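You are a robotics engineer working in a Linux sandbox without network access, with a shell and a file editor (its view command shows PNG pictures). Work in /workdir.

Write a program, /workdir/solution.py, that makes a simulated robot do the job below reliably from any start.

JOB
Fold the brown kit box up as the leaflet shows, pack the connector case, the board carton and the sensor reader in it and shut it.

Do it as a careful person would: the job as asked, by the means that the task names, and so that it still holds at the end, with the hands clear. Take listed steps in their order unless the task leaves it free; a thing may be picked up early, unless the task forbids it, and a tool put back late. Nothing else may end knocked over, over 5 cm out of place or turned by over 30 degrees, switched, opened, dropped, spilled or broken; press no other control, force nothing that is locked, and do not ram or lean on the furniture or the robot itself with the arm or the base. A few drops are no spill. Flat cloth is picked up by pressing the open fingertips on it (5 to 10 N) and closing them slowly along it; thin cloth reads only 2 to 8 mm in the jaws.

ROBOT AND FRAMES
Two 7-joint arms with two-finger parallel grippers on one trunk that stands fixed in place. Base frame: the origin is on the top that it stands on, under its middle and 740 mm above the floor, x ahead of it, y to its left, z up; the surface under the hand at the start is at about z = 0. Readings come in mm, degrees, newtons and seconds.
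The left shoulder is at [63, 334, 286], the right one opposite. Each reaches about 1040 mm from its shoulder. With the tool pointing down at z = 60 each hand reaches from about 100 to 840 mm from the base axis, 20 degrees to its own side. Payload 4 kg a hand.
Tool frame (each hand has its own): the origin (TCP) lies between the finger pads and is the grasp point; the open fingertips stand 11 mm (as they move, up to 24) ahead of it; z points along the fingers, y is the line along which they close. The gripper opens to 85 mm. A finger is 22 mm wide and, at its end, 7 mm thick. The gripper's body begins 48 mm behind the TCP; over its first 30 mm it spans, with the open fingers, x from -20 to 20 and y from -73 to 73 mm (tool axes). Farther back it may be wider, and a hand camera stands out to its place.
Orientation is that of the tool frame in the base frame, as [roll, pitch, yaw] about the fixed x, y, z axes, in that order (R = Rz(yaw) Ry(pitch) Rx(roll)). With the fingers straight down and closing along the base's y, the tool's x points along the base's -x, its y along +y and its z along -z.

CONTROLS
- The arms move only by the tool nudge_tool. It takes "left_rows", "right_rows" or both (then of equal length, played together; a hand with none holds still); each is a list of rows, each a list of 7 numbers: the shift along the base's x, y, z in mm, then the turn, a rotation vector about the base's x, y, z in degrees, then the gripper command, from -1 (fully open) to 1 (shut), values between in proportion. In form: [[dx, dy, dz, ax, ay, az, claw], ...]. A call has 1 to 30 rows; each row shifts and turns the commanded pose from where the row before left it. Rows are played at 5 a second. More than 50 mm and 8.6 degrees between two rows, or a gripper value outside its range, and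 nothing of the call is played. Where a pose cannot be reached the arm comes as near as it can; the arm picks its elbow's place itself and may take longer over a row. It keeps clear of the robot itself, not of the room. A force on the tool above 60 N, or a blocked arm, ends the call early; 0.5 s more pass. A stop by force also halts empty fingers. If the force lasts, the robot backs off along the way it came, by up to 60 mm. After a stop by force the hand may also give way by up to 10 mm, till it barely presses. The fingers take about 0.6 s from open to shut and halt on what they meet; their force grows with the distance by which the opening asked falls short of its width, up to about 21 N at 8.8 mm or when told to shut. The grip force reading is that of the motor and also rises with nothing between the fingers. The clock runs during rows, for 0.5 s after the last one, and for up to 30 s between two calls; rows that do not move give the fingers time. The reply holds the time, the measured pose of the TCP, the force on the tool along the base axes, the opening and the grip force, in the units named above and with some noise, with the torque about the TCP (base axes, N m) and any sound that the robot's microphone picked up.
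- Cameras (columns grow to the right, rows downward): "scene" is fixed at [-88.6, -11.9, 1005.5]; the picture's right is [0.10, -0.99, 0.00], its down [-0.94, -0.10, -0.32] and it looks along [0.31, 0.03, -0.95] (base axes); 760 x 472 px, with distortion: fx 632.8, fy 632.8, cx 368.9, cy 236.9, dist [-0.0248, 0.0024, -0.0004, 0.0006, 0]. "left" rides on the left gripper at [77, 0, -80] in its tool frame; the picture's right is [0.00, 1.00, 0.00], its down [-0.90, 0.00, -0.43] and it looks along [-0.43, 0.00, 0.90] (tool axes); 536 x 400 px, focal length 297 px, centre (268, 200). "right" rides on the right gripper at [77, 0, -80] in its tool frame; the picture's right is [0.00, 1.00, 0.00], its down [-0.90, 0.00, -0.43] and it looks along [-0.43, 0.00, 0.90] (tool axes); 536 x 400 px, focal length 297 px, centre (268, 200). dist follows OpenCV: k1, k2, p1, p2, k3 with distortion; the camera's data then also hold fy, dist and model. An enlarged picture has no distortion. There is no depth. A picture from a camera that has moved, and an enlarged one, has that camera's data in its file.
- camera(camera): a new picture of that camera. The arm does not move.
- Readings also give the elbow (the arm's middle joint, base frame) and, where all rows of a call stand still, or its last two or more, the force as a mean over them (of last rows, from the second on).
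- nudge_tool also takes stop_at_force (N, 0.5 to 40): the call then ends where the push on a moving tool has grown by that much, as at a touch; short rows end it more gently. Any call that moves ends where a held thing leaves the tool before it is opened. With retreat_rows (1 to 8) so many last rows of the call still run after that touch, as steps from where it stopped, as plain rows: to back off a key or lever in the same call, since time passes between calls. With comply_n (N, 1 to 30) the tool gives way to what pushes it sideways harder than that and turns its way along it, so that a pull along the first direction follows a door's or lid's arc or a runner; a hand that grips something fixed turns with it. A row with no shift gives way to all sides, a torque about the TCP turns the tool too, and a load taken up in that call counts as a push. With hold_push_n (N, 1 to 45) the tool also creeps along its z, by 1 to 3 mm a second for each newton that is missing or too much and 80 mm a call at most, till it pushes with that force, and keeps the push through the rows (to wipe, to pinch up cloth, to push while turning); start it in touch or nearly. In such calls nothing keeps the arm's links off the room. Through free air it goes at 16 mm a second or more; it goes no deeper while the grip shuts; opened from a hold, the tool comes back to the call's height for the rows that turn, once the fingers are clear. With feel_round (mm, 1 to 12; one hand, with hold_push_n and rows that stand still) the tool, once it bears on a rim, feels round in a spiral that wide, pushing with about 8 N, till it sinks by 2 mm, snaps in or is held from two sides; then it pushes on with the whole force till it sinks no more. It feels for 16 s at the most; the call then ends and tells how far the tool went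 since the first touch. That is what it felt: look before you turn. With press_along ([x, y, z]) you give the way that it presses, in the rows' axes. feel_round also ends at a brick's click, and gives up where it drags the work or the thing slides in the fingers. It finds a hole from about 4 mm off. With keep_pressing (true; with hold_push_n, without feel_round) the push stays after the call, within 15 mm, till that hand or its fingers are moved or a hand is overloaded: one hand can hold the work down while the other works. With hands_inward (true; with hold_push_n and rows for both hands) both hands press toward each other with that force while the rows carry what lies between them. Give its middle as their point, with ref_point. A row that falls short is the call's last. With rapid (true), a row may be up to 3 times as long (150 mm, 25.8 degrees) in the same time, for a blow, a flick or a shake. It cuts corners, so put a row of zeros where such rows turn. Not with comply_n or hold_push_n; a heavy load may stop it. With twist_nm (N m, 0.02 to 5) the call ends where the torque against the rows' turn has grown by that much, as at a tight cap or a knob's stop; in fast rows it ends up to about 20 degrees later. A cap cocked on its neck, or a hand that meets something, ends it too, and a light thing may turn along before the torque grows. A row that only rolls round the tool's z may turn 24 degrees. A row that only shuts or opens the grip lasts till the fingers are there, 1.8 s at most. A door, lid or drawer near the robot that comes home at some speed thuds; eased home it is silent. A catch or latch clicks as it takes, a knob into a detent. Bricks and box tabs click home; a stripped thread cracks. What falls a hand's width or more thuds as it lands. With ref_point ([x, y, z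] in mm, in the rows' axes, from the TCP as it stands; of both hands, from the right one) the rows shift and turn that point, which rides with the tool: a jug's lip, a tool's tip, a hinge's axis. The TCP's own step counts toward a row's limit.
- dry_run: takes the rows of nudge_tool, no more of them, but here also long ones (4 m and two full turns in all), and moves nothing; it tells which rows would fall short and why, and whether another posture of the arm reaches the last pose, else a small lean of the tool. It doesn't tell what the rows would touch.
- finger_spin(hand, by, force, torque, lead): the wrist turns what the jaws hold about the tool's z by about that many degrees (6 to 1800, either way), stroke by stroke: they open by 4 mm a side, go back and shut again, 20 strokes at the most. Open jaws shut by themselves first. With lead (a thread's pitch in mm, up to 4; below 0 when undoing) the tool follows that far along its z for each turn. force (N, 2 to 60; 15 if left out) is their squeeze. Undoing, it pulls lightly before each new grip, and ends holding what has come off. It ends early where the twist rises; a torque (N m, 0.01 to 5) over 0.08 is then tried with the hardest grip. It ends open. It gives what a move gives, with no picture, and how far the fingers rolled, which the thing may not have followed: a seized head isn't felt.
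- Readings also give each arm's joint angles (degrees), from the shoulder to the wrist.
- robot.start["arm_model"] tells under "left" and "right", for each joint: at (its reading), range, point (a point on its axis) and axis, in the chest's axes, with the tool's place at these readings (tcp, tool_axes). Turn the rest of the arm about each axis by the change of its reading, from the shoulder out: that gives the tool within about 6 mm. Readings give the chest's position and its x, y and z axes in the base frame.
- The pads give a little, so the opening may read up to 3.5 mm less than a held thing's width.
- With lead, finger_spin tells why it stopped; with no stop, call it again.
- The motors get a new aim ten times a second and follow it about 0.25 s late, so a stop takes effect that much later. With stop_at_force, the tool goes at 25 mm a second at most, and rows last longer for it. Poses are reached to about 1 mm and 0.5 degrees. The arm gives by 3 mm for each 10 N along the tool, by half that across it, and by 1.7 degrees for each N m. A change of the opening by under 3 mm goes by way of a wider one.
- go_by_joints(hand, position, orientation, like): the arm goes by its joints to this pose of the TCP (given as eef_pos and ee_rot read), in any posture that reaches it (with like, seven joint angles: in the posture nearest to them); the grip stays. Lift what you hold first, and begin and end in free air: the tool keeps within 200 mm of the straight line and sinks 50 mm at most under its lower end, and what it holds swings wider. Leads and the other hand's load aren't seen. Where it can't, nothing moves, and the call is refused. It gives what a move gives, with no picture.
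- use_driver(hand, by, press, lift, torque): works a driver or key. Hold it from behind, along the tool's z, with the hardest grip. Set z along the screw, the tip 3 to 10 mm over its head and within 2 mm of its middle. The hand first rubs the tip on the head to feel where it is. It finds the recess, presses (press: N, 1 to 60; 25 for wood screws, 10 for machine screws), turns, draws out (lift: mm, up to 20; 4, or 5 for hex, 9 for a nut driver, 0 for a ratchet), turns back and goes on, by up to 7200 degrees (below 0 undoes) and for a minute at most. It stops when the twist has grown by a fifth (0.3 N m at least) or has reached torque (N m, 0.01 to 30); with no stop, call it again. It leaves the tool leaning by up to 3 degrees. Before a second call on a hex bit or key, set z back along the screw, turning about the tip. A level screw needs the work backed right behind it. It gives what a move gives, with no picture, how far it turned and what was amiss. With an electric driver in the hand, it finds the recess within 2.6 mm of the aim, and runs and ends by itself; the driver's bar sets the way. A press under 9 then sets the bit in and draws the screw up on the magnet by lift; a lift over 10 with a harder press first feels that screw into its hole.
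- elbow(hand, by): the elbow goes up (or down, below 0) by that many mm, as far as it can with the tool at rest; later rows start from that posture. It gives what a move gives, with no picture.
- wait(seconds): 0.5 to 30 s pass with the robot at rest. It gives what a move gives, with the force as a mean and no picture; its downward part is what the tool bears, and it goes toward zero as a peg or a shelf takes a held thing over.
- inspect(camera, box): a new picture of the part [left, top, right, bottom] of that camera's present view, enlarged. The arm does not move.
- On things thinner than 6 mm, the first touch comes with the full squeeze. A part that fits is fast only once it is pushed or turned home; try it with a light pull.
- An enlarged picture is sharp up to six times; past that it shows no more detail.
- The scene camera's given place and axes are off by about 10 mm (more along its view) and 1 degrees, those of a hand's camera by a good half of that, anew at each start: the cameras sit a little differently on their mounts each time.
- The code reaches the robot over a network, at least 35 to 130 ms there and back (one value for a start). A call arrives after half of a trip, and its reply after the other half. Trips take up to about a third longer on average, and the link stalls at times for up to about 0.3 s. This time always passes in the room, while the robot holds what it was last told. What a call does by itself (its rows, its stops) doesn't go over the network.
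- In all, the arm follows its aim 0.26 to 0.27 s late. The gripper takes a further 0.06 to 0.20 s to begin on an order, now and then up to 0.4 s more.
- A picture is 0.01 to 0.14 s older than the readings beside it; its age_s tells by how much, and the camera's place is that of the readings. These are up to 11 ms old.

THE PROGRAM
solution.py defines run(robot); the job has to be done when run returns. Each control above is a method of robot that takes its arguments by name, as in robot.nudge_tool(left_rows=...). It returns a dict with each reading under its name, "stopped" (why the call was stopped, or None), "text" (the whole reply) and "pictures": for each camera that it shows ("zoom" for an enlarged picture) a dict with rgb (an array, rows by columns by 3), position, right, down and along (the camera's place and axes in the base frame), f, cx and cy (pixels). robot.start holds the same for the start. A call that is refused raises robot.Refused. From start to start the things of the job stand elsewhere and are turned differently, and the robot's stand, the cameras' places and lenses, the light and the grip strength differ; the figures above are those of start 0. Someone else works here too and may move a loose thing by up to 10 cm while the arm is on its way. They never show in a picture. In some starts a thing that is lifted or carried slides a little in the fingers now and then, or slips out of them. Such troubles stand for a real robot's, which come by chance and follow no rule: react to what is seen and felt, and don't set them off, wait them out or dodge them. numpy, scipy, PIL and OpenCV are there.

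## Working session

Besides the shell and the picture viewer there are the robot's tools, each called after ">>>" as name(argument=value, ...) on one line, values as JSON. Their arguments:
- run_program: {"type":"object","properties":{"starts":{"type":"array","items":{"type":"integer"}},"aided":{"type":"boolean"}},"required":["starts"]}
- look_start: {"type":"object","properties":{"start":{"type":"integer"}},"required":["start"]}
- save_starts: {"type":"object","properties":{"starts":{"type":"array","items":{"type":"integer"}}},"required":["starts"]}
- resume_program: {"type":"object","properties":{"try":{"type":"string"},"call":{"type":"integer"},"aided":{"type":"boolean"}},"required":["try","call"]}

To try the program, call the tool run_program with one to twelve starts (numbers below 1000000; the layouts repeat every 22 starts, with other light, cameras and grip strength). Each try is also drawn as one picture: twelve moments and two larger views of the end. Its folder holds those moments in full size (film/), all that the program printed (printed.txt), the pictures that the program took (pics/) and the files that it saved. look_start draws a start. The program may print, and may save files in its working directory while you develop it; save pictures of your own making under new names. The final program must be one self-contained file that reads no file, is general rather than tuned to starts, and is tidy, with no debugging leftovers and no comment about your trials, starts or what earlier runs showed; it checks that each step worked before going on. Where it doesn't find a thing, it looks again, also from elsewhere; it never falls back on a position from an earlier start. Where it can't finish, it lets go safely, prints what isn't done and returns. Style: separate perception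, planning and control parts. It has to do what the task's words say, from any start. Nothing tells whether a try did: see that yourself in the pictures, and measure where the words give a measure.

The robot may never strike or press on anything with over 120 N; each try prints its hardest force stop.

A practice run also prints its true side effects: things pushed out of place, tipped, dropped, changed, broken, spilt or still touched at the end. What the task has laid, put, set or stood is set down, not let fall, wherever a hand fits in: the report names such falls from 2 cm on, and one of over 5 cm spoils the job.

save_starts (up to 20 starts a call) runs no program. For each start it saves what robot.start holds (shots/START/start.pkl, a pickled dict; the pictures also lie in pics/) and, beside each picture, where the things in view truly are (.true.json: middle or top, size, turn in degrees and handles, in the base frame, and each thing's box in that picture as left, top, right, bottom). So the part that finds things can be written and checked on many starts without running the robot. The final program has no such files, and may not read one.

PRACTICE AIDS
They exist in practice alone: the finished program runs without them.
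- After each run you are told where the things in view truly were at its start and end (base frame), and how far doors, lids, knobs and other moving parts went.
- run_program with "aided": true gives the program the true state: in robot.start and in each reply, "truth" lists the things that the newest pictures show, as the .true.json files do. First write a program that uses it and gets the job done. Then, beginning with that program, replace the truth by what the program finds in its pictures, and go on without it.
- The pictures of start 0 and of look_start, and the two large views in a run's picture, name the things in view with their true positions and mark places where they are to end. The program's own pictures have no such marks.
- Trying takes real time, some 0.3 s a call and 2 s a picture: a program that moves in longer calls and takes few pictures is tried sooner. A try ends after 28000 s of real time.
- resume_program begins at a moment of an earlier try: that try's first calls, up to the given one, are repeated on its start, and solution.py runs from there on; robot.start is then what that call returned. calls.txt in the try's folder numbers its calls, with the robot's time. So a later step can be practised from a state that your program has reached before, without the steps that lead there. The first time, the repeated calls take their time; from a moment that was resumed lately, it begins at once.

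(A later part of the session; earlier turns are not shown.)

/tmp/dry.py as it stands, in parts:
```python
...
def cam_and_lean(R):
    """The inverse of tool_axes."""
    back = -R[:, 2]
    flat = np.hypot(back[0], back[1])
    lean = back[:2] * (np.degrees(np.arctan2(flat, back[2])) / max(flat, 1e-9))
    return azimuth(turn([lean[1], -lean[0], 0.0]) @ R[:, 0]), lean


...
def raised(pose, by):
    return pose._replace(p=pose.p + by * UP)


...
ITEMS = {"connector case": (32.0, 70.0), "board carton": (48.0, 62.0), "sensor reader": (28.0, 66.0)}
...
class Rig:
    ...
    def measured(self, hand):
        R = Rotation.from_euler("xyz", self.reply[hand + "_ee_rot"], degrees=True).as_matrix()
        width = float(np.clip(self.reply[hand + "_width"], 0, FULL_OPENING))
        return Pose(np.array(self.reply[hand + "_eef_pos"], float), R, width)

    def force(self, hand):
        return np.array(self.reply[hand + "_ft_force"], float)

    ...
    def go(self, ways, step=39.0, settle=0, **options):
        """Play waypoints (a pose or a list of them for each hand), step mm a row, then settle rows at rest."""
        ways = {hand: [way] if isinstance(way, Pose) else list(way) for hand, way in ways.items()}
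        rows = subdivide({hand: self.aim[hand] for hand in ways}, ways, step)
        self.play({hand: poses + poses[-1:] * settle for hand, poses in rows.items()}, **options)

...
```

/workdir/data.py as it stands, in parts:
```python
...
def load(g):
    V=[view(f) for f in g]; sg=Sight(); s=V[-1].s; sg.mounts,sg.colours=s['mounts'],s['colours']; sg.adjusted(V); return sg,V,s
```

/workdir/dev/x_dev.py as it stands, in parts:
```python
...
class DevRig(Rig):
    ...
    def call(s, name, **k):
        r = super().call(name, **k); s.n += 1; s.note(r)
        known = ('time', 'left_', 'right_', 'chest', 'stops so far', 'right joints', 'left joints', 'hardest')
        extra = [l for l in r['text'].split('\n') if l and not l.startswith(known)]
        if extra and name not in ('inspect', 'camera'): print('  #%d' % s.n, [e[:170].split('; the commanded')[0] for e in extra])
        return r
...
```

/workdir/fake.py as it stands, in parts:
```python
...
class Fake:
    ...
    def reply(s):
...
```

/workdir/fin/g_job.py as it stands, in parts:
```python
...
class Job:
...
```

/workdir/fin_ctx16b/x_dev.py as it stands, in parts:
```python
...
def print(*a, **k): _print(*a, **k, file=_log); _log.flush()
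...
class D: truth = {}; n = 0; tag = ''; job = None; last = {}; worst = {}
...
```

```bash
cd /workdir && grep -n "def move_item" -B60 -A60 fin/f_skills.py | sed -n 1,140p; python3 -c "
import cv2,numpy as np
d='runs/107_start190/pics/'
ims=[cv2.imread(d+f) for f in ('535_right.png','540_right.png','555_right.png','560_left.png')]
cv2.imwrite('v/b.png',np.vstack([np.hstack(ims[:2]),np.hstack(ims[2:])]))"; ls runs/107_start190/film
```

```text
319-        rig.lift(RIGHT, by=70)
320-
321-    def corner(self, v, z, cam, across, tilt, w, toward, side=0):
322-        """The pose with the fingertip corner that leads in a direction at v, z; side picks a finger by its v."""
323-        R = turn([-tilt, 0, 0]) @ tool_axes(cam, (across, 0))
324-        ys = [s * y for s in (-1, 1) if side * s * R[1, 1] >= 0 for y in (w / 2, w / 2 + PAD_THICKNESS)]
325-        corners = np.array([(x, y, finger_length(w)) for x in (-PAD_HALF_WIDTH, PAD_HALF_WIDTH) for y in ys]) @ R.T
326-        best = corners[np.argmax(corners[:, 1:] @ toward)]
327-        return self.box.place(Pose(np.array([-corners[:, 0].mean(), v - best[1], z - best[2]]), R, w))
328-
329-    def shut(self):
330-        """The left hand leads the lid down and backs the box, while the right one tucks the flap in."""
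331-        rig, span = self.rig, 62.0
332-
333-        def edge(v, z, tilt=-20):
334-            return self.corner(v, z, -90, np.interp(z, (55, 113), (13, 8)), tilt, 0, (1, -1))
335-
336-        def behind(a):
337-            if a <= 60:
338-                v, z = polar(143.6, a)
339-                return self.corner(BASE_V + v - 10, z - 22, 0, 16, 38, span, (-1, 0), -1)
340-            v, z = polar(np.interp(a, (60, 90), (118, 94)), a)
341-            return self.corner(BASE_V + v + 1.5, z + 1.5, 0, 14, 40, span, (-1, 0), -1)
342-
343-        def on_lid(a):
344-            (v, z), (out, rise) = polar(55, 90 + a), polar(1.5, a)
345-            return self.corner(BASE_V + v + out, 40.5 + z + rise, 0, 12, 42, span, (-out, -rise), -1)
346-
347-        def fork(a, off=0.0):
348-            """One finger behind the back wall, the other on the lid."""
349-            tilt = np.interp(a, (52, 90), (42, 14))
350-            v, (cos, sin) = 59.0 - polar(span, tilt)[0], polar(1.0, a)
351-            return self.corner(v, 40.5 + ((BASE_V - v) * cos + 1.5 + off) / sin, 0, 12, tilt, span, (0.3, -1), -1)
352-        rear = self.box.local(Shape(self.box, self.angles).points)[:, 1].max()
353-        ready = self.corner(max(rear + 14, 175), 45, 0, 16, 38, span, (-1, 0), -1)
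354-        self.hover({RIGHT: edge(-45, 68), LEFT: raised(ready, 80)}, 45)
355-        rig.go({RIGHT: edge(-45, 53), LEFT: ready}, 20, 1)
356-        rig.trim(*HANDS)
357-        rig.go({RIGHT: edge(-45, 39)}, 5)
358-        rig.press(RIGHT, 25)
359-        rig.go({LEFT: [behind(a) for a in range(30, 91, 10)]}, 12)
360-        rig.go({LEFT: [on_lid(a) for a in (10, 20, 30, 40, 46)] + [fork(52)]}, 8, 1)
361-        if rig.force(LEFT)[2] > 6:
362-            raise Fault("a wing caught on a side")
363-        rig.go({RIGHT: raised(rig.aim[RIGHT], 14)}, 5)
364-        rig.go({RIGHT: [edge(-64, 60), edge(-64, 113), edge(-43, 113), edge(-43, 104)]}, 20, 1)
365-        rig.trim(RIGHT)
366-        for a, *place in TUCK:
367-            rig.go({RIGHT: edge(*place), LEFT: fork(a, 0.5)}, 4)
368-        rig.go({LEFT: fork(80)}, 3)
369-        rig.go({RIGHT: edge(-53, 46, -12)}, 3)
370-        rig.go({LEFT: fork(87)}, 3, 1)
371-        if rig.force(LEFT)[2] > 12:
372-            raise Fault("the flap caught on the front wall")
373-        rig.go({RIGHT: [edge(-53, 65, -12), edge(-36, 65, -25)]}, 15)
374-        rig.go({RIGHT: edge(-36, 44, -25)}, 5, 1)
375-        rig.lift(LEFT, by=50)
376-        rig.go({RIGHT: [edge(-36, 53, -25), edge(-36, 90, -25)]}, 20)
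377-
378-
379:def move_item(rig, grip, stages):
380-    """From just above the first stage, pick an item up and set it down, by touch, at the last."""
381-    hand, wide, tight = grip.hand, approach_opening(grip), grip.width - 12
382-
383-    def carry(way):
384-        rig.go({hand: [holding(grip, stage, tight) for stage in way]}, 20, 1, carrying=True)
385-        if rig.measured(hand).w < grip.width - 7:
386-            raise Fault("the item slipped out")
387-        rig.trim(hand)
388-
389-    def set_down():
390-        """Lower the item, a little to either side if it bears on a neighbour's edge; tell how high it stays."""
391-        goal = holding(grip, stages[-1], tight)
392-        high = rig.lower(hand, goal)
393-        for aside in (-5, 5, -10, 10):
394-            if abs(high - ITEM_HEIGHT - 2) < 4:
395-                beside = goal._replace(p=goal.p + aside * stages[-1].frame.axes[:, 0])
396-                rig.go({hand: [raised(rig.aim[hand], 5), raised(beside, high + 5)]}, 5, 1, carrying=True)
397-                high = rig.lower(hand, beside)
398-        return high
399-    rig.trim(hand)
400-    rig.go({hand: holding(grip, stages[0], wide)}, 8, 1, stop_at_force=12)
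401-    rig.go({hand: holding(grip, stages[0], tight)}, settle=3)
402-    if abs(rig.measured(hand).w - grip.width + 1.5) > 4.5:
403-        raise Fault("the item is not in the fingers")
404-    try:
405-        carry(stages[1:-1])
406-        if set_down() > ITEM_HEIGHT + 6:
407-            carry(stages[-2:0:-1])
408-            raise Fault("the item came down on a wall")
409-    except Fault:
410-        if rig.measured(hand).w > grip.width - 7:
411-            on_bench = holding(grip, stages[0]._replace(z=0.0), tight)
412-            rig.lower(hand, raised(rig.aim[hand], on_bench.p[2] - rig.aim[hand].p[2]))
413-        raise
414-    rig.go({hand: rig.aim[hand]._replace(w=grip.width + 5)}, settle=3)
415-    rig.lift(hand, by=60)
00_0s.png
01_51s.png
02_93s.png
03_136s.png
04_197s.png
05_288s.png
06_405s.png
07_559s.png
08_764s.png
09_893s.png
10_1046s.png
11_1196s.png
```

View /workdir/v/b.png

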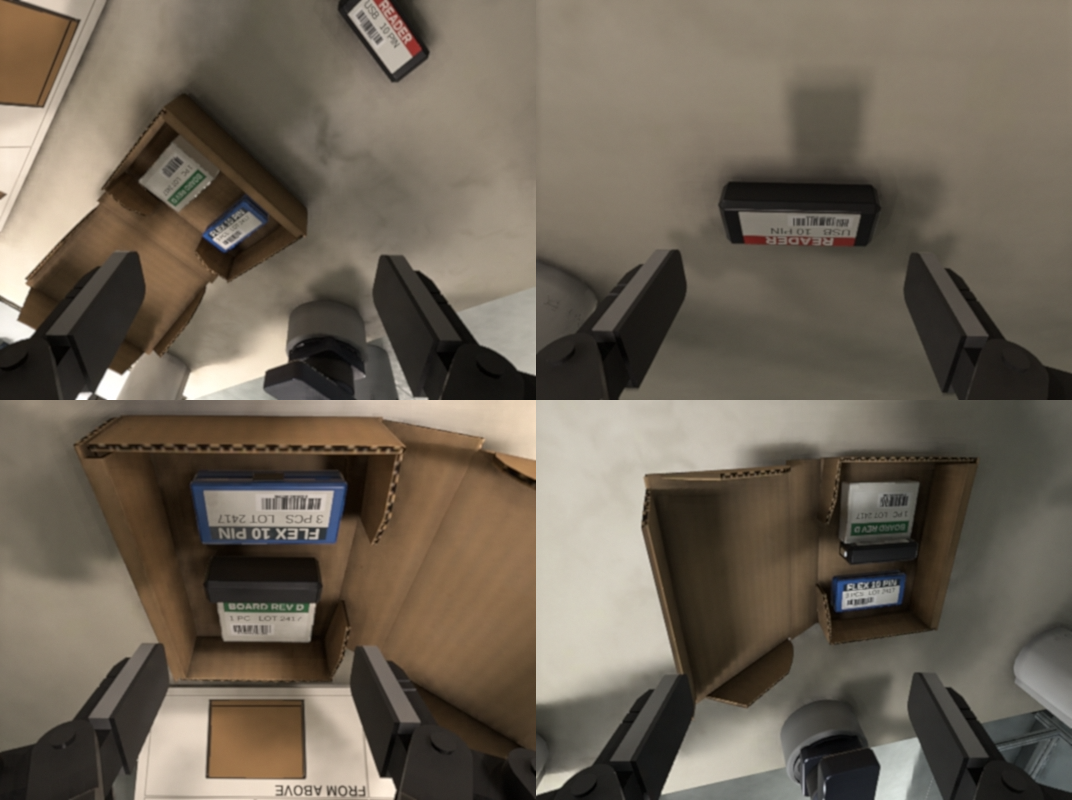

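```bash
cd /workdir && cat mkfin.sh fin/x_dev.py fin/y_log.py exp/rest.py; grep -n "^ITEMS\|^ITEM_HEIGHT" -A1 fin/a_geom.py; cat fin/a_geom.py | sed -n 60,178p
```

```text
#!/bin/bash
# mkfin.sh [extra pieces]: OUT=file overrides solution.py
cd /workdir/fin; O=${OUT:-/workdir/solution.py}; cat [a-g]_*.py "$@" > $O; python3 -c "import ast;ast.parse(open('$O').read())"


# ---- dev only ----
import os, sys, time, pickle, traceback
np.set_printoptions(precision=1, suppress=True, linewidth=200)
REAL = '/runs/' in os.getcwd()
_log = open('log.txt', 'w') if REAL else sys.stdout
_print = print
def print(*a, **k): _print(*a, **k, file=_log); _log.flush()
T0 = time.time(); I = lambda a: ' '.join('%d' % round(x) for x in a)
TN = {n: 'brown kit box ' + n.replace('far', 'right').replace('near', 'left').replace('wing', 'lid wing').replace('flap', 'lid flap') for n in PANELS}
AB = {n: ''.join(w[0] for w in n.split()) for n in PANELS}; AB.update({'front wall': 'FW', 'back wall': 'BW', 'wall top': 'WT', 'inner wall': 'IW', 'lid': 'L', 'flap': 'F'})
class D: truth = {}; n = 0; tag = ''; job = None; last = {}; worst = {}
def note(r):
    for t in r.get('truth') or []: D.truth[t['name']] = dict(t, n=D.n)
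def ttilt(): t = D.truth.get('brown kit box', {}).get('tilt') or 0; return t if t > 3 else 0
def tframe(name):
    t = D.truth[name]; back = 56.6 * (1 - np.cos(np.radians(ttilt()))) * (name == 'brown kit box')
    return Frame(*(np.array(t['centre']) - back * heading(t['yaw'] + 90))[:2], t['yaw'])
def tangles():
    a = {n: D.truth[TN[n]]['now'] if TN[n] in D.truth else 0.0 for n in PANELS}; a['base'] = ttilt(); a['back wall'] -= ttilt(); return a
def changes():
    if 'brown kit box' not in D.truth: return ''
    now = {AB[n]: '%d' % round(a) for n, a in tangles().items()}
    for k, n in (('box', 'brown kit box'), *((n[:4], n) for n in ITEMS)):
        if n in D.truth: t = D.truth[n]; now[k] = '(%s y%d%s)' % (I(t['centre']), t['yaw'], ' t%d' % t['tilt'] if t['tilt'] else '')
    s = ' '.join('%s=%s' % kv for kv in now.items() if D.last.get(kv[0], '0') != kv[1]); D.last = now; return s
def why(room, rows, q, widths):
    q = dict(q); B = {h: room.arms[h].spheres(q[h], widths[h]) for h in HANDS}; worst = (1e9,); ws = (1e9,)
    def g(n, a, b):
        d = np.linalg.norm(a[:, None, :3] - b[None, :, :3], axis=2) - a[:, 3:] - b[:, 3]; k = np.unravel_index(d.argmin(), d.shape)
        return (round(d.min()), n, int(k[0]), int(k[1]))
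    for i in range(len(next(iter(rows.values())))):
        for h, P in rows.items():
            a = room.arms[h]; q[h] = a.follow(q[h], P[i])
            if q[h] is None: return (-99, 'noik', h), (-99,)
            B[h] = a.spheres(q[h], P[i].w); s = np.minimum(q[h] - a.limits[:, 0], a.limits[:, 1] - q[h]); ws = min(ws, (round(s.min()), h[0] + 'j%d' % (s.argmin() + 1)))
            worst = min(worst, g(h[0] + '-post', B[h], room.post), g(h[0] + '-col', B[h][:-13], a.column), g(h[0] + '-ocol', B[h], room.arms[other(h)].column),
                        (round((room.off_leaflet(B[h][:, :3]) - B[h][:, 3]).min()), h[0] + '-leaf'), (round(room.clearance(h, B[h])) + .5, h[0] + '-lamp'))
        worst = min(worst, g('l-r', B['left'], B['right']))
    return worst, ws
def site():
    return next(('%s:%d' % (f.name, f.lineno) for f in traceback.extract_stack()[::-1] if f.name not in
                 ('site', 'call', '_c', '_p', 'play', 'go', 'lift', 'press', 'swing', 'fly', 'view', 'views', '<listcomp>', 'hover', 'lower', '_v', '_s')), '')
_call, _play, _view = Rig.call, Rig.play, Rig.view
def _c(s, name, **k):
    r = _call(s, name, **k); D.n += 1; note(r)
    if not REAL or name == 'camera': return r
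    known = ('time', 'left_', 'right_', 'chest', 'stops so far', 'right joints', 'left joints', 'hardest')
    extra = [l[:150].split('; the commanded')[0] for l in r['text'].split('\n') if l and not l.startswith(known)]
    F = ['%s F%s w%.0f z%.1f' % (h[0], I(s.force(h)), s.reply[h + '_width'], s.measured(h).p[2] - finger_length(s.measured(h).w)) for h in HANDS if np.linalg.norm(s.force(h)) > 2.5 or h + '_rows' in k]
    print('  #%d t%.0f %s%s' % (D.n, r['time'], site(), ' J' if name == 'go_by_joints' else ''), *F, changes(), *extra)
    return r
def _p(s, rows, **o):
    c, k = why(s.room, rows, s.joints(), s.widths())
    if c[0] < 1 or k[0] < 0.5: print('  !', D.tag, site(), *c, '|', *k)
    if RIGHT in rows and os.environ.get('LAMP'):
        q, a, L = s.joints()[RIGHT], s.room.arms[RIGHT], []
        for P in rows[RIGHT]: q = a.follow(q, P); L.append(s.room.off_lamp(a.spheres(q, P.w)))
        if min(L) < float(os.environ['LAMP']): print('  lamp', D.tag[:14], site(), round(min(L)), 'row%d/%d' % (np.argmin(L) + 1, len(L)))
    _play(s, rows, **o)
_swing = Rig.swing
def _s(s, hand, pose, q):
    a = s.room.arms[hand]; L = min(s.room.off_lamp(a.spheres(x, 40)) for x in np.linspace(s.joints()[hand], q, 20))
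    if L < float(os.environ.get('LAMP', 1)): print('  lampJ', D.tag[:14], site(), round(L))
    _swing(s, hand, pose, q)
Rig.swing = _s
def _v(s, hand):
    if not REAL: s.call('camera', camera=hand); return None
    r = s.call('camera', camera=hand); p = r['pictures'][hand]; sg = D.job.sight
    pickle.dump(dict(pic=p, cam=hand, tag=D.tag, site=site(), n=D.n, q=s.joints(), pose={h: tuple(s.measured(h)) for h in HANDS}, truth=dict(D.truth),
                     mounts=sg.mounts, colours=sg.colours, angles=dict(sg.angles), box=sg.box and (*sg.box.centre[:2], sg.box.yaw)), open('shot%03d.pkl' % D.n, 'wb'))
    return View(hand, p, s.room.body(s.joints(), s.widths()))
Rig.call, Rig.play, Rig.view = _c, _p, _v
_attempt, _init = Job.attempt, Job.__init__
def _a(s, motion, *a):
    if motion.__name__ == 'fly': return _attempt(s, motion, *a)
    D.tag = motion.__name__ + ''.join(' ' + x for x in a if isinstance(x, str))
    print('>', D.tag, '#%d t%.0f real %.0f' % (D.n, s.rig.reply['time'], time.time() - T0)) if REAL else 0; ok = _attempt(s, motion, *a)
    if not REAL and ok: s.rig.robot.effect(motion, a, s)
    return ok
def _i(s, robot):
    if 'arm_model' not in robot.start: robot.start['arm_model'] = pickle.load(open('/workdir/shots/6/start.pkl', 'rb'))['arm_model']
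    _init(s, robot); D.job = s; note(robot.start)
Job.attempt, Job.__init__ = _a, _i
_move = move_item
def move_item(rig, grip, stages):
    print('  move', *grip, 'z%d n%d' % (max(x.z for x in stages), len(stages)), I(stages[0].frame.centre[:2]), '>', I(stages[-1].frame.centre[:2])); _move(rig, grip, stages)
    if not REAL: rig.robot.moved(stages)
def use_truth(s, *a):
    s.box, s.angles = tframe('brown kit box'), tangles()
    s.items.update({n: tframe(n) for n in ITEMS if n in D.truth})
_run = run
def run(robot):
    try: _run(robot)
    except Exception: print(traceback.format_exc()[-900:])
    print('END #%d t%.0f real %.0f' % (D.n, D.job.rig.reply['time'], time.time() - T0), *(['%s=%d' % (AB[n], round(a)) for n, a in tangles().items()] if REAL and D.truth else []))
def ferr(f, n, per=360):
    if f is None: return 'None'
    if n not in D.truth: return '(%s y%d)' % (I(f.centre[:2]), f.yaw)
    t = tframe(n); return '%.1f/%.1f' % (np.linalg.norm((f.centre - t.centre)[:2]), wrap(f.yaw - t.yaw, per))
_fb, _fi, _mi, _fit, _fitem = Sight.follow_box, Sight.follow_item, Sight.measure_item, fit_box, fit_item
def fit_box(*a, **k): D.fit = _fit(*a, **k); return D.fit
def _1(s, views, outcomes, near):
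    ok = _fb(s, views, outcomes, near); ta = tangles()
    print('  see', 'box' if ok else 'LOST', ferr(s.box, 'brown kit box'), 'n%d s%.2f' % D.fit[1:], *['%s %d/%d' % (AB[n], s.angles[n], ta[n]) for n in PANELS if any(n in x for x in outcomes)]); return ok
def _2(s, views, name):
    old = s.items[name]; D.lk = []; _fi(s, views, name)
    if s.items[name] is not old or old is None: print('  see', name[:4], ferr(s.items[name], name, 180), *D.lk)
def _3(s, views, name, near):
    r = _mi(s, views, name, near)
    if sys._getframe(1).f_code.co_name == 'pick_and_place': print('  see low', name[:4], ferr(r[0], name, 180), '%.2f' % r[1])
    else: D.lk.append('%.2f' % r[1])
    return r
_hm = Sight.has_moved
def _4(s, views):
    r = _hm(s, views); print('  see moved' if r else '  see still', 'n%d s%.2f d%.1f' % (*D.fit[1:], D.fit.frame.apart(s.box, 100))); return r
Sight.follow_box, Sight.follow_item, Sight.measure_item, Sight.has_moved = _1, _2, _3, _4


_sb = search_box
def search_box(v, a): return _sb(v, a) if D.job.sight.box else [tframe('brown kit box')]
def run(robot):
    job = Job(robot)
    for c in ('scene', 'left', 'right'): job.rig.call('camera', camera=c)
    job.sight.angles = {n: float(round(a)) if TN[n] in D.truth else {'base': 0., 'wall top': 82., 'inner wall': 97., 'flap': 55., 'back wall': 40., 'lid': 2.}.get(n, 88.) for n, a in tangles().items()}; print(changes())
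    job.room.box = Shape(tframe('brown kit box'), job.sight.angles).points
    stages = job.stages(); k = [w for w, _ in stages].index(FROM)
    job.stages = lambda: [stages[0]] + BEFORE(job) + stages[k:]
    globals()['Job'] = lambda robot: job
    try: _run(robot)
    except Exception: print(traceback.format_exc()[-900:])
    print('END #%d t%.0f real %.0f' % (D.n, job.rig.reply['time'], time.time() - T0), *['%s=%d' % (AB[n], round(a)) for n, a in tangles().items()])
FROM, BEFORE = 'pack the connector case', lambda job: []
177:ITEM_HEIGHT = 17.0
178:ITEMS = {"connector case": (32.0, 70.0), "board carton": (48.0, 62.0), "sensor reader": (28.0, 66.0)}

def other(hand):
    return LEFT if hand == RIGHT else RIGHT


def tool_axes(cam, lean=(0.0, 0.0)):
    """Fingers down, camera side toward azimuth cam, wrist leaning by the level vector lean."""
    x = heading(cam)
    return turn([-lean[1], lean[0], 0.0]) @ np.column_stack([x, np.cross(-UP, x), -UP])


def cam_and_lean(R):
    """The inverse of tool_axes."""
    back = -R[:, 2]
    flat = np.hypot(back[0], back[1])
    lean = back[:2] * (np.degrees(np.arctan2(flat, back[2])) / max(flat, 1e-9))
    return azimuth(turn([lean[1], -lean[0], 0.0]) @ R[:, 0]), lean


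def finger_length(opening):
    """How far the fingertips stand ahead of the TCP."""
    return float(np.interp(opening, [0, 10, 20, 30, 42, 55, 65, 75, 85],
                           [24, 24, 23.7, 23, 21.7, 19.6, 17.3, 14.5, 11]))


def tip_pose(point, R, w=0.0, offset=0.0):
    """The fingertips' middle (plus offset along tool y) over point, their lowest corner at its height."""
    p = np.asarray(point, float) - R @ [0.0, offset, finger_length(w)]
    drop = PAD_HALF_WIDTH * abs(R[2, 0]) + (w / 2 + PAD_THICKNESS) * abs(R[2, 1]) - finger_length(w) * R[2, 2]
    return Pose(np.array([p[0], p[1], point[2] + drop]), R, w)


def raised(pose, by):
    return pose._replace(p=pose.p + by * UP)


class Frame:
    """Level axes u, v of a thing on the bench; yaw is the azimuth of u."""

    def __init__(self, x, y, yaw):
        self.centre, self.yaw = np.array([x, y, 0.0]), float(yaw)
        self.axes = np.column_stack([heading(yaw), heading(yaw + 90), UP])

    def world(self, points):
        return self.centre + np.asarray(points, float) @ self.axes.T

    def local(self, points):
        return (np.asarray(points, float) - self.centre) @ self.axes

    def place(self, pose):
        """A pose given in these axes, in the base frame."""
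        return Pose(self.world(pose.p), self.axes @ pose.R, pose.w)

    def tip(self, point, cam, lean=(0.0, 0.0), w=0.0):
        return self.place(tip_pose(point, tool_axes(cam, lean), w))

    def toward(self, goal, t):
        centre = self.centre + t * (goal.centre - self.centre)
        return Frame(centre[0], centre[1], self.yaw + t * wrap(goal.yaw - self.yaw))

    def apart(self, frame, radius):
        """How far a point at that radius may lie from its place in the other frame."""
        return np.linalg.norm(self.centre - frame.centre) + radius * np.radians(abs(wrap(self.yaw - frame.yaw)))


# The blank, with v toward the lid.  It is worked with u pointing away from the robot, hence "far" and "near".
CARD, CREASE_Z = 3.0, 1.5
BASE_U, BASE_V, SIDE_V, LID_U, LID_V = 76.5, 56.6, 53.3, 72.0, 198.7
SIDES = {"far": 1, "near": -1}
ENDS = {"back": 1, "front": -1}

# parent: the panel that its angle counts from, or None for the bench; out: azimuth from the hinge to the free edge
Panel = namedtuple("Panel", "parent hinge out outline")


def mirrored(half):
    return half + [(-u, v) for u, v in half[::-1]]


def blank_panels():
    panels = {
        "base": Panel(None, (0, BASE_V), -90, mirrored([(BASE_U, -BASE_V), (BASE_U, BASE_V)])),
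        "front wall": Panel("base", (0, -BASE_V), -90, mirrored([(76.5, -BASE_V), (76.5, -96)])),
        "wall top": Panel("front wall", (0, -96), -90, mirrored([(73.3, -96), (73.3, -103)])),
        "inner wall": Panel("wall top", (0, -103), -90, mirrored([(73.3, -103), (70.3, -138.3)])),
        "back wall": Panel(None, (0, BASE_V), 90, mirrored([(76.5, BASE_V), (76.5, 95.6)])),
        "lid": Panel("back wall", (0, 95.6), 90, mirrored([(72.7, 95.6), (72.7, 199.5)])),
        "flap": Panel("lid", (0, LID_V), 90, mirrored([(67, LID_V), (55.6, 229.7)]))}
    for side, s in SIDES.items():
        def flipped(outline):
            return [(s * u, v) for u, v in outline]
        panels[f"{side} side"] = Panel("base", (s * BASE_U, 0), 90 - 90 * s, flipped(
            [(BASE_U, -SIDE_V), (115.5, -SIDE_V), (115.5, SIDE_V), (BASE_U, SIDE_V)]))
        panels[f"{side} wing"] = Panel("lid", (s * LID_U, 0), 90 - 90 * s, flipped(
            [(LID_U, 101), (84, 107.8), (95, 119.8), (102.7, 138.5), (102.7, 180.9), (LID_U, 192.1)]))
        for end, t in ENDS.items():
            reach = 99.7 if t > 0 else 102.7
            panels[f"{side} {end} ear"] = Panel(f"{side} side", (0, t * SIDE_V), 90 * t, flipped(
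                [(79.5, t * SIDE_V), (113.6, t * SIDE_V), (113.6, t * (reach - 20)),
                 (103, t * reach), (79.5, t * reach)]))
    return panels


PANELS = blank_panels()
BLANK_CORNERS = np.array([(u, v, 0.0) for panel in PANELS.values() for u, v in panel.outline])


def placements(frame, angles):
    """Rotation and shift that take each panel from the flat blank to its place."""
    placed = {}
    for name, panel in PANELS.items():
        R, t = placed.get(panel.parent, (frame.axes, frame.centre))
        fold, hinge = turn(heading(panel.out - 90) * angles[name]), np.array([*panel.hinge, CREASE_Z])
        placed[name] = R @ fold, t + R @ (hinge - fold @ hinge)
    return placed


ITEM_HEIGHT = 17.0
ITEMS = {"connector case": (32.0, 70.0), "board carton": (48.0, 62.0), "sensor reader": (28.0, 66.0)}
```

```bash
cd /workdir && cat > exp/probe.py <<'EOF'


def run(robot):
    job = Job(robot); rig = job.rig
    def show(tag):
        r = rig.call('camera', camera='right'); rig.call('camera', camera='scene')
        m = rig.measured(RIGHT)
        print(tag, 'tcp', m.p, 'w %.1f' % m.w, 'cam/lean', cam_and_lean(m.R), 'F', rig.force(RIGHT))
        for n in ITEMS: print('    ', n, {k: v for k, v in D.truth.get(n, {}).items() if k in ('centre', 'yaw', 'tilt', 'size', 'top')})
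    show('after carry')
    print(D.truth.get('brown kit box'))
    rig.aim[RIGHT] = rig.aim[RIGHT]._replace(w=54.0)
    for k in range(7):
        with contextlib.suppress(Fault):
            rig.go({RIGHT: raised(rig.aim[RIGHT], -25 if k == 0 else -6)}, 5, carrying=True, stop_at_force=4)
        show('down %d' % k)
        if rig.reply['stopped']: break
EOF
./mkfin.sh x_dev.py ../exp/probe.py
```

```text
(no output)
```

>>> resume_program(try="107_start190", call=490, aided=true)

```text
start 190: the program ran to its end; ended at 1027 s after 14 calls; force stops 0; side effects: kit reader is still touched; picture: runs/108_start190/film.png
truly, at the start (base frame, mm): brown kit box middle [124.0, 28.0, 2.0], turned -92.0 degrees; connector case middle [286.0, 216.0, 9.0], turned -98.0 degrees; brown kit box inside top [125.0, 28.0, 3.0], turned -92.0 degrees; board carton middle [139.0, 225.0, 9.0], turned 130.0 degrees; sensor reader middle [204.0, -179.0, 9.0], turned 123.0 degrees; box leaflet middle [485.0, 51.0, 133.0], turned -88.0 degrees; brown kit box lid flap middle [337.0, 20.0, 2.0], turned to 0.0 degrees (shut 90.0, open 0.0); brown kit box right lid wing middle [270.0, -64.0, 2.0], turned to 0.0 degrees (shut 90.0, open 0.0); brown kit box lid middle [271.0, 23.0, 2.0], turned to -0.0 degrees (shut 90.0, open 0.0); brown kit box left lid wing middle [277.0, 108.0, 2.0], turned to 0.0 degrees (shut 90.0, open 0.0); brown kit box back wall middle [200.0, 25.0, 2.0], turned to -0.0 degrees (shut 90.0, open 0.0); brown kit box right back ear middle [195.0, -70.0, 2.0], turned to 0.0 degrees (shut 90.0, open 0.0); brown kit box left back ear middle [203.0, 121.0, 2.0], turned to 0.0 degrees (shut 90.0, open 0.0); brown kit box right side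 middle [120.0, -68.0, 2.0], turned to 0.0 degrees (shut 90.0, open 0.0); brown kit box left side middle [127.0, 124.0, 2.0], turned to 0.0 degrees (shut 90.0, open 0.0); brown kit box front wall middle [47.0, 31.0, 2.0], turned to -0.0 degrees (shut 90.0, open 0.0)
truly, at the end (base frame, mm): brown kit box middle [237.0, -50.0, 2.0], turned 0.0 degrees; connector case middle [198.0, -42.0, 12.0], turned -180.0 degrees; brown kit box inside top [237.0, -48.0, 3.0], turned 0.0 degrees; board carton middle [272.0, -43.0, 12.0], turned 0.0 degrees; sensor reader middle [235.0, -45.0, 29.0], turned -180.0 degrees; brown kit box wall top middle [238.0, -103.0, 41.0], turned to 89.9 degrees (shut 90.0, open 0.0); brown kit box inner wall middle [238.0, -99.0, 21.0], turned to 89.1 degrees (shut 90.0, open 0.0); brown kit box front wall middle [238.0, -106.0, 21.0], turned to 89.2 degrees (shut 90.0, open 0.0); brown kit box left side middle [161.0, -50.0, 21.0], turned to 89.1 degrees (shut 90.0, open 0.0); brown kit box left back ear middle [183.0, 6.0, 21.0], turned to 83.8 degrees (shut 90.0, open 0.0); brown kit box back wall middle [237.0, 23.0, 14.0], turned to 37.5 degrees (shut 90.0, open 0.0); brown kit box right back ear middle [292.0, 6.0, 21.0], turned to 83.9 degrees (shut 90.0, open 0.0); brown kit box right side middle [314.0, -50.0, 21.0], turned to 89.2 degrees (shut 90.0, open 0.0); brown kit box lid middle [237.0, 78.0, 58.0], turned to 1.9 degrees (shut 90.0, open 0.0); brown kit box left lid wing middle [165.0, 71.0, 70.0], turned to 89.4 degrees (shut 90.0, open 0.0); brown kit box right lid wing middle [310.0, 71.0, 70.0], turned to 89.2 degrees (shut 90.0, open 0.0)
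truly, parts that move: brown kit box lid flap turns from 90 (shut) to 0 (open) degrees: 0 at the start, -0.1 to 106.3 on the way, 54.9 at the end; brown kit box right lid wing turns from 90 (shut) to 0 (open) degrees: 0 at the start, 0 to 164.6 on the way, 89.2 at the end; brown kit box lid turns from 90 (shut) to 0 (open) degrees: -0 at the start, -0 to 13.7 on the way, 1.9 at the end; brown kit box left lid wing turns from 90 (shut) to 0 (open) degrees: 0 at the start, 0 to 163.5 on the way, 89.4 at the end; brown kit box back wall turns from 90 (shut) to 0 (open) degrees: -0 at the start, -0.2 to 90.6 on the way, 37.5 at the end; brown kit box right back ear turns from 90 (shut) to 0 (open) degrees: 0 at the start, -76.9 to 153.9 on the way, 83.9 at the end; brown kit box left back ear turns from 90 (shut) to 0 (open) degrees: 0 at the start, -78.9 to 156.8 on the way, 83.8 at the end; brown kit box right side turns from 90 (shut) to 0 (open) degrees: 0 at the start, 0 to 160.5 on the way, 89.2 at the end
```

```bash
cd /workdir && ./mkfin.sh; cat runs/108*/log.txt; ls runs/108*/pics
```

```text
after carry tcp [227.  -45.8  81.4] w 66.0 cam/lean (-179.61772269598094, array([-20.1,  -0. ])) F [-1.   0.1 -0.7]
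     connector case {'centre': [198.0, -42.0, 12.0], 'size': [32.0, 70.0, 17.0], 'yaw': -180.0, 'tilt': 0}
     board carton {'centre': [272.0, -43.0, 12.0], 'size': [48.0, 62.0, 17.0], 'yaw': 0.0, 'tilt': 0}
     sensor reader {'centre': [234.0, -46.0, 67.0], 'size': [28.0, 66.0, 17.0], 'yaw': -180.0, 'tilt': 0}
{'name': 'brown kit box', 'centre': [237.0, -50.0, 2.0], 'size': [153.0, 113.0, 3.0], 'yaw': 0.0, 'tilt': 0, 'foot_top_z': [0.0, 3.0], 'n': 2}
  #3 t1022 run:2116 r F0 0 -1 w66 z39.9 FW=89 WT=90 IW=89 BW=38 L=2 fs=89 fbe=84 ffe=90 ns=89 nw=89 nbe=84 nfe=90 box=(237 -50 2 y0) conn=(198 -42 12 y-180) boar=(272 -43 12 y0) sens=(235 -44 43 y-180)
down 0 tcp [227.5 -44.2  56.9] w 66.0 cam/lean (-179.61772269598094, array([-20.1,  -0. ])) F [-0.2  0.2 -1. ]
     connector case {'centre': [198.0, -42.0, 12.0], 'size': [32.0, 70.0, 17.0], 'yaw': -180.0, 'tilt': 0}
     board carton {'centre': [272.0, -43.0, 12.0], 'size': [48.0, 62.0, 17.0], 'yaw': 0.0, 'tilt': 0}
     sensor reader {'centre': [235.0, -44.0, 43.0], 'size': [28.0, 66.0, 17.0], 'yaw': -180.0, 'tilt': 0}
  #6 t1024 run:2116 r F0 0 0 w66 z32.5 sens=(234 -45 35 y-180)
down 1 tcp [226.6 -45.1  49.5] w 66.0 cam/lean (-179.71772269598094, array([-20.1,  -0. ])) F [ 0.   0.3 -0.3]
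     connector case {'centre': [198.0, -42.0, 12.0], 'size': [32.0, 70.0, 17.0], 'yaw': -180.0, 'tilt': 0}
     board carton {'centre': [272.0, -43.0, 12.0], 'size': [48.0, 62.0, 17.0], 'yaw': 0.0, 'tilt': 0}
     sensor reader {'centre': [234.0, -45.0, 35.0], 'size': [28.0, 66.0, 17.0], 'yaw': -180.0, 'tilt': 0}
  #9 t1025 run:2116 r F-1 0 0 w66 z26.1 fw=89 sens=(235 -45 29 y-180)
down 2 tcp [227.7 -45.5  43.1] w 66.0 cam/lean (-179.61772269598094, array([-20.1,  -0. ])) F [-0.6  0.   0.1]
     connector case {'centre': [198.0, -42.0, 12.0], 'size': [32.0, 70.0, 17.0], 'yaw': -180.0, 'tilt': 0}
     board carton {'centre': [272.0, -43.0, 12.0], 'size': [48.0, 62.0, 17.0], 'yaw': 0.0, 'tilt': 0}
     sensor reader {'centre': [235.0, -45.0, 29.0], 'size': [28.0, 66.0, 17.0], 'yaw': -180.0, 'tilt': 0}
  #12 t1027 run:2116 r F1 0 0 w66 z25.9  stopped in row 2 (right hand): the force on the tool changed by as much as was asked
down 3 tcp [228.  -45.2  42.9] w 66.0 cam/lean (-179.71772269598094, array([-20.1,  -0. ])) F [ 0.6 -0.3 -0.5]
     connector case {'centre': [198.0, -42.0, 12.0], 'size': [32.0, 70.0, 17.0], 'yaw': -180.0, 'tilt': 0}
     board carton {'centre': [272.0, -43.0, 12.0], 'size': [48.0, 62.0, 17.0], 'yaw': 0.0, 'tilt': 0}
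     sensor reader {'centre': [235.0, -45.0, 29.0], 'size': [28.0, 66.0, 17.0], 'yaw': -180.0, 'tilt': 0}
545_right.json
545_right.png
546_scene.json
546_scene.png
548_right.json
548_right.png
549_scene.json
549_scene.png
551_right.json
551_right.png
552_scene.json
552_scene.png
554_right.json
554_right.png
555_scene.json
555_scene.png
557_right.json
557_right.png
558_scene.json
558_scene.png
```

```bash
cd /workdir && cat unaided.py; cat > exp/probe.py <<'EOF'


def run(robot):
    job = Job(robot); rig = job.rig
    def show(tag):
        r = rig.call('camera', camera='right')
        m = rig.measured(RIGHT)
        print(tag, 'tcp', m.p, 'w %.1f' % m.w, {k: v for k, v in D.truth.get('sensor reader', {}).items() if k in ('centre', 'yaw', 'tilt')})
    show('after carry')
    rig.aim[RIGHT] = top = rig.aim[RIGHT]._replace(w=54.0)
    for dx, step in ((1, 1.3), (3, 1.3), (6, 1.3), (-8, 1.3), (-10, 1.3), (1, 2), (3, 2), (-8, 2), (1, 5), (5, 5), (-5, 5)):
        goal = top._replace(p=top.p + [dx, 0, -55])
        rig.go({RIGHT: [raised(rig.aim[RIGHT], 5), raised(goal, 28)]}, 10, 1, carrying=True)
        with contextlib.suppress(Fault):
            rig.go({RIGHT: raised(goal, -4)}, step, carrying=True, stop_at_force=4)
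        show('dx %d step %.1f high %.1f' % (dx, step, rig.aim[RIGHT].p[2] - goal.p[2]))
EOF
./mkfin.sh x_dev.py ../exp/probe.py
```

```text
"""views from an unaided run's saved pictures"""
from off import *
def uview(run,name,w=85.):
    f=f'/workdir/runs/{run}/pics/{name}'; j=json.load(open(f+'.json')); j['rgb']=cv2.imread(f+'.png')[...,::-1]
    A=np.array([j['right'],j['down'],j['along']]); C=np.array([[0,1,0],[-.9,0,-.43],[-.43,0,.9]]); C/=np.linalg.norm(C,axis=1,keepdims=True)
    R=A.T@C; p=np.array(j['position'])-R@[77,0,-80]
    return View(name.split('_')[1],j,np.vstack([spheres_at(Pose(p,R,w)),ROOM.post,*[a.column for a in ARMS.values()]]))
def names(run): return [p.split('/')[-1][:-4] for p in sorted(glob.glob(f'/workdir/runs/{run}/pics/*.png'))[3:]]
def begin(run):
    sg=Sight(); V=sg.adjusted([uview(run,n) for n in names(run)[:6]]); sg.find_box(V,()); return sg,V
SHAPE={**FLAT,**{n:88. for n in PANELS if 'ear' in n or 'side' in n or 'wing' in n},'front wall':89.,'wall top':82.,'inner wall':97.,'flap':55.,'back wall':40.,'lid':2.}
```

>>> resume_program(try="107_start190", call=490, aided=true)

```text
start 190: the program ran to its end; ended at 1065 s after 34 calls; force stops 0; side effects: kit reader is still touched; picture: runs/109_start190/film.png
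truly, at the start (base frame, mm): brown kit box middle [124.0, 28.0, 2.0], turned -92.0 degrees; connector case middle [286.0, 216.0, 9.0], turned -98.0 degrees; brown kit box inside top [125.0, 28.0, 3.0], turned -92.0 degrees; board carton middle [139.0, 225.0, 9.0], turned 130.0 degrees; sensor reader middle [204.0, -179.0, 9.0], turned 123.0 degrees; box leaflet middle [485.0, 51.0, 133.0], turned -88.0 degrees; brown kit box lid flap middle [337.0, 20.0, 2.0], turned to 0.0 degrees (shut 90.0, open 0.0); brown kit box right lid wing middle [270.0, -64.0, 2.0], turned to 0.0 degrees (shut 90.0, open 0.0); brown kit box lid middle [271.0, 23.0, 2.0], turned to -0.0 degrees (shut 90.0, open 0.0); brown kit box left lid wing middle [277.0, 108.0, 2.0], turned to 0.0 degrees (shut 90.0, open 0.0); brown kit box back wall middle [200.0, 25.0, 2.0], turned to -0.0 degrees (shut 90.0, open 0.0); brown kit box right back ear middle [195.0, -70.0, 2.0], turned to 0.0 degrees (shut 90.0, open 0.0); brown kit box left back ear middle [203.0, 121.0, 2.0], turned to 0.0 degrees (shut 90.0, open 0.0); brown kit box right side middle [120.0, -68.0, 2.0], turned to 0.0 degrees (shut 90.0, open 0.0); brown kit box left side middle [127.0, 124.0, 2.0], turned to 0.0 degrees (shut 90.0, open 0.0); brown kit box front wall middle [47.0, 31.0, 2.0], turned to -0.0 degrees (shut 90.0, open 0.0)
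truly, at the end (base frame, mm): brown kit box middle [238.0, -50.0, 1.0], turned 0.0 degrees; connector case middle [196.0, -42.0, 11.0], turned -178.0 degrees; brown kit box inside top [238.0, -48.0, 3.0], turned 0.0 degrees; board carton middle [272.0, -43.0, 11.0], turned 0.0 degrees; sensor reader middle [229.0, -46.0, 11.0], turned -180.0 degrees; brown kit box inner wall middle [238.0, -99.0, 21.0], turned to 89.1 degrees (shut 90.0, open 0.0); brown kit box left side middle [161.0, -50.0, 21.0], turned to 89.1 degrees (shut 90.0, open 0.0); brown kit box wall top middle [238.0, -103.0, 40.0], turned to 89.9 degrees (shut 90.0, open 0.0); brown kit box front wall middle [238.0, -106.0, 21.0], turned to 89.2 degrees (shut 90.0, open 0.0); brown kit box left back ear middle [183.0, 6.0, 21.0], turned to 83.8 degrees (shut 90.0, open 0.0); brown kit box back wall middle [238.0, 23.0, 13.0], turned to 37.5 degrees (shut 90.0, open 0.0); brown kit box right back ear middle [292.0, 6.0, 21.0], turned to 83.9 degrees (shut 90.0, open 0.0); brown kit box right side middle [314.0, -50.0, 21.0], turned to 89.1 degrees (shut 90.0, open 0.0); brown kit box lid middle [238.0, 78.0, 58.0], turned to 1.9 degrees (shut 90.0, open 0.0); brown kit box left lid wing middle [165.0, 71.0, 70.0], turned to 89.4 degrees (shut 90.0, open 0.0); brown kit box right lid wing middle [310.0, 71.0, 70.0], turned to 89.2 degrees (shut 90.0, open 0.0)
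truly, parts that move: brown kit box lid flap turns from 90 (shut) to 0 (open) degrees: 0 at the start, 0 to 0 on the way, 0 at the end; brown kit box right lid wing turns from 90 (shut) to 0 (open) degrees: 0 at the start, 0 to 89.2 on the way, 89.2 at the end; brown kit box lid turns from 90 (shut) to 0 (open) degrees: -0 at the start, -0 to 1.9 on the way, 1.9 at the end; brown kit box left lid wing turns from 90 (shut) to 0 (open) degrees: 0 at the start, 0 to 89.4 on the way, 89.4 at the end; brown kit box back wall turns from 90 (shut) to 0 (open) degrees: -0 at the start, -0 to 37.5 on the way, 37.5 at the end; brown kit box right back ear turns from 90 (shut) to 0 (open) degrees: 0 at the start, 0 to 83.9 on the way, 83.9 at the end; brown kit box left back ear turns from 90 (shut) to 0 (open) degrees: 0 at the start, 0 to 83.8 on the way, 83.8 at the end; brown kit box right side turns from 90 (shut) to 0 (open) degrees: 0 at the start, 0 to 89.2 on the way, 89.1 at the end
```

```bash
cd /workdir && ./mkfin.sh; grep -v "^  #" runs/109*/log.txt
```

```text
after carry tcp [227.  -45.8  81.4] w 66.0 {'centre': [234.0, -46.0, 67.0], 'yaw': -180.0, 'tilt': 0}
dx 1 step 1.3 high 16.5 tcp [228.7 -45.   42.9] w 66.0 {'centre': [236.0, -45.0, 29.0], 'yaw': -180.0, 'tilt': 0}
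dx 3 step 1.3 high 16.7 tcp [229.5 -45.3  43.1] w 66.0 {'centre': [237.0, -45.0, 29.0], 'yaw': -180.0, 'tilt': 0}
dx 6 step 1.3 high 16.8 tcp [232.4 -47.7  43.2] w 66.0 {'centre': [240.0, -48.0, 29.0], 'yaw': -180.0, 'tilt': 0}
dx -8 step 1.3 high 16.3 tcp [219.4 -45.4  42.7] w 66.0 {'centre': [227.0, -45.0, 28.0], 'yaw': -180.0, 'tilt': 0}
dx -10 step 1.3 high 16.5 tcp [217.8 -45.   42.9] w 66.0 {'centre': [225.0, -45.0, 28.0], 'yaw': -180.0, 'tilt': 0}
dx 1 step 2.0 high 16.5 tcp [227.4 -47.   42.9] w 66.0 {'centre': [235.0, -47.0, 28.0], 'yaw': -179.0, 'tilt': 0}
dx 3 step 2.0 high 16.7 tcp [229.9 -44.6  43.1] w 66.0 {'centre': [237.0, -45.0, 29.0], 'yaw': -180.0, 'tilt': 0}
dx -8 step 2.0 high 16.6 tcp [219.2 -46.   43. ] w 66.0 {'centre': [226.0, -46.0, 28.0], 'yaw': -180.0, 'tilt': 1}
dx 1 step 5.0 high 16.3 tcp [227.6 -45.   42.7] w 66.0 {'centre': [235.0, -45.0, 28.0], 'yaw': -180.0, 'tilt': 0}
dx 5 step 5.0 high 16.7 tcp [232.8 -47.   43.1] w 66.0 {'centre': [240.0, -47.0, 29.0], 'yaw': -180.0, 'tilt': 0}
dx -5 step 5.0 high -0.4 tcp [221.5 -45.9  26. ] w 66.0 {'centre': [229.0, -46.0, 11.0], 'yaw': -180.0, 'tilt': 0}
```

```bash
cd /workdir && python3 -c "
import json,numpy as np,glob
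for f in ['runs/107_start190/pics/555_right.json']+sorted(glob.glob('runs/109*/pics/*right.json'))[:1]:
    j=json.load(open(f)); A=np.array([j['right'],j['down'],j['along']]); C=np.array([[0,1,0],[-.9,0,-.43],[-.43,0,.9]]); C/=np.linalg.norm(C,axis=1,keepdims=True)
    R=A.T@C; print(f,(np.array(j['position'])-R@[77,0,-80]).round(1))
"; grep "^  #" runs/109*/log.txt | cut -c1-150 | head -8; for s in 174 175 176 177 178 179 180 181 182 183 184 185; do echo $s $(grep -A12 "^  move" runs/106_start$s/log.txt | grep -c set_down) $(grep -o "box=([^)]*)" runs/106_start$s/log.txt | tail -1) $(for n in conn boar sens; do grep -o "$n=([^)]*)" runs/106_start$s/log.txt | tail -1; done) moves $(grep -c "^  move" runs/106_start$s/log.txt); done
```

```text
runs/107_start190/pics/555_right.json [217.2 -44.9  99.5]
runs/109_start190/pics/546_right.json [227.3 -45.7  80.3]
  #2 t1023 run:2114 r F0 0 0 w66 z38.0 FW=89 WT=90 IW=89 BW=38 L=2 fs=89 fw=89 fbe=84 ns=89 nw=89 nbe=84 nfe=90 box=(237 -50 2 y0) conn=(198 -42 12 y-
  #3 t1025 run:2116 r F0 0 0 w66 z25.9 sens=(236 -45 29 y-180) stopped in row 10 (right hand): the force on the tool changed by as much as was asked
  #5 t1027 run:2114 r F0 0 -1 w66 z37.6 sens=(238 -46 40 y-180)
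  #6 t1030 run:2116 r F0 0 0 w66 z26.1 sens=(237 -45 29 y-180) stopped in row 12 (right hand): the force on the tool changed by as much as was asked
  #8 t1031 run:2114 r F0 0 0 w66 z36.4 box=(238 -50 2 y0) sens=(240 -46 39 y-180)
  #9 t1034 run:2116 r F0 1 1 w66 z26.2 sens=(240 -48 29 y-180) stopped in row 11 (right hand): the force on the tool changed by as much as was asked
  #11 t1036 run:2114 r F0 0 0 w66 z37.2 sens=(226 -46 40 y-180)
  #12 t1038 run:2116 r F-1 0 1 w66 z25.7 sens=(227 -45 28 y-180) stopped in row 11 (right hand): the force on the tool changed by as much as was asked
174 6 box=(240 -51 2 y-1) conn=(198 -46 12 y-1) boar=(276 -47 12 y179) sens=(234 -45 12 y0) moves 6
175 6 box=(235 -52 2 y-1) conn=(194 -45 12 y179) boar=(268 -49 12 y-1) sens=(226 -43 12 y-1) moves 6
176 6 box=(236 -54 2 y-1) conn=(193 -51 12 y179) boar=(268 -51 12 y-1) sens=(229 -46 12 y-1) moves 6
177 6 box=(243 -51 2 y0) conn=(200 -46 12 y0) boar=(276 -46 12 y180) sens=(233 -45 12 y0) moves 6
178 6 box=(245 -54 2 y0) conn=(202 -50 12 y0) boar=(276 -54 12 y-1) sens=(234 -47 12 y1) moves 6
179 6 box=(241 -52 2 y-1) conn=(199 -47 12 y0) boar=(274 -50 12 y-1) sens=(234 -47 12 y-1) moves 6
180 7 box=(239 -51 2 y-1) conn=(197 -46 12 y-1) boar=(273 -46 12 y-1) sens=(229 -45 12 y179) moves 7
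181 5 box=(239 -51 2 y0) conn=(199 -39 12 y0) boar=(272 -43 12 y180) sens=(231 -45 12 y0) moves 5
182 6 box=(242 -50 2 y-1) conn=(202 -44 12 y178) boar=(276 -47 12 y178) sens=(233 -43 12 y179) moves 6
183 7 box=(241 -52 2 y-1) conn=(199 -44 12 y179) boar=(274 -50 12 y179) sens=(234 -46 12 y179) moves 7
184 5 box=(237 -52 2 y-2) conn=(197 -46 12 y179) boar=(271 -49 12 y-1) sens=(229 -46 12 y-1) moves 5
185 6 box=(237 -51 2 y-3) conn=(196 -46 12 y178) boar=(270 -49 12 y178) sens=(228 -44 12 y178) moves 6
```

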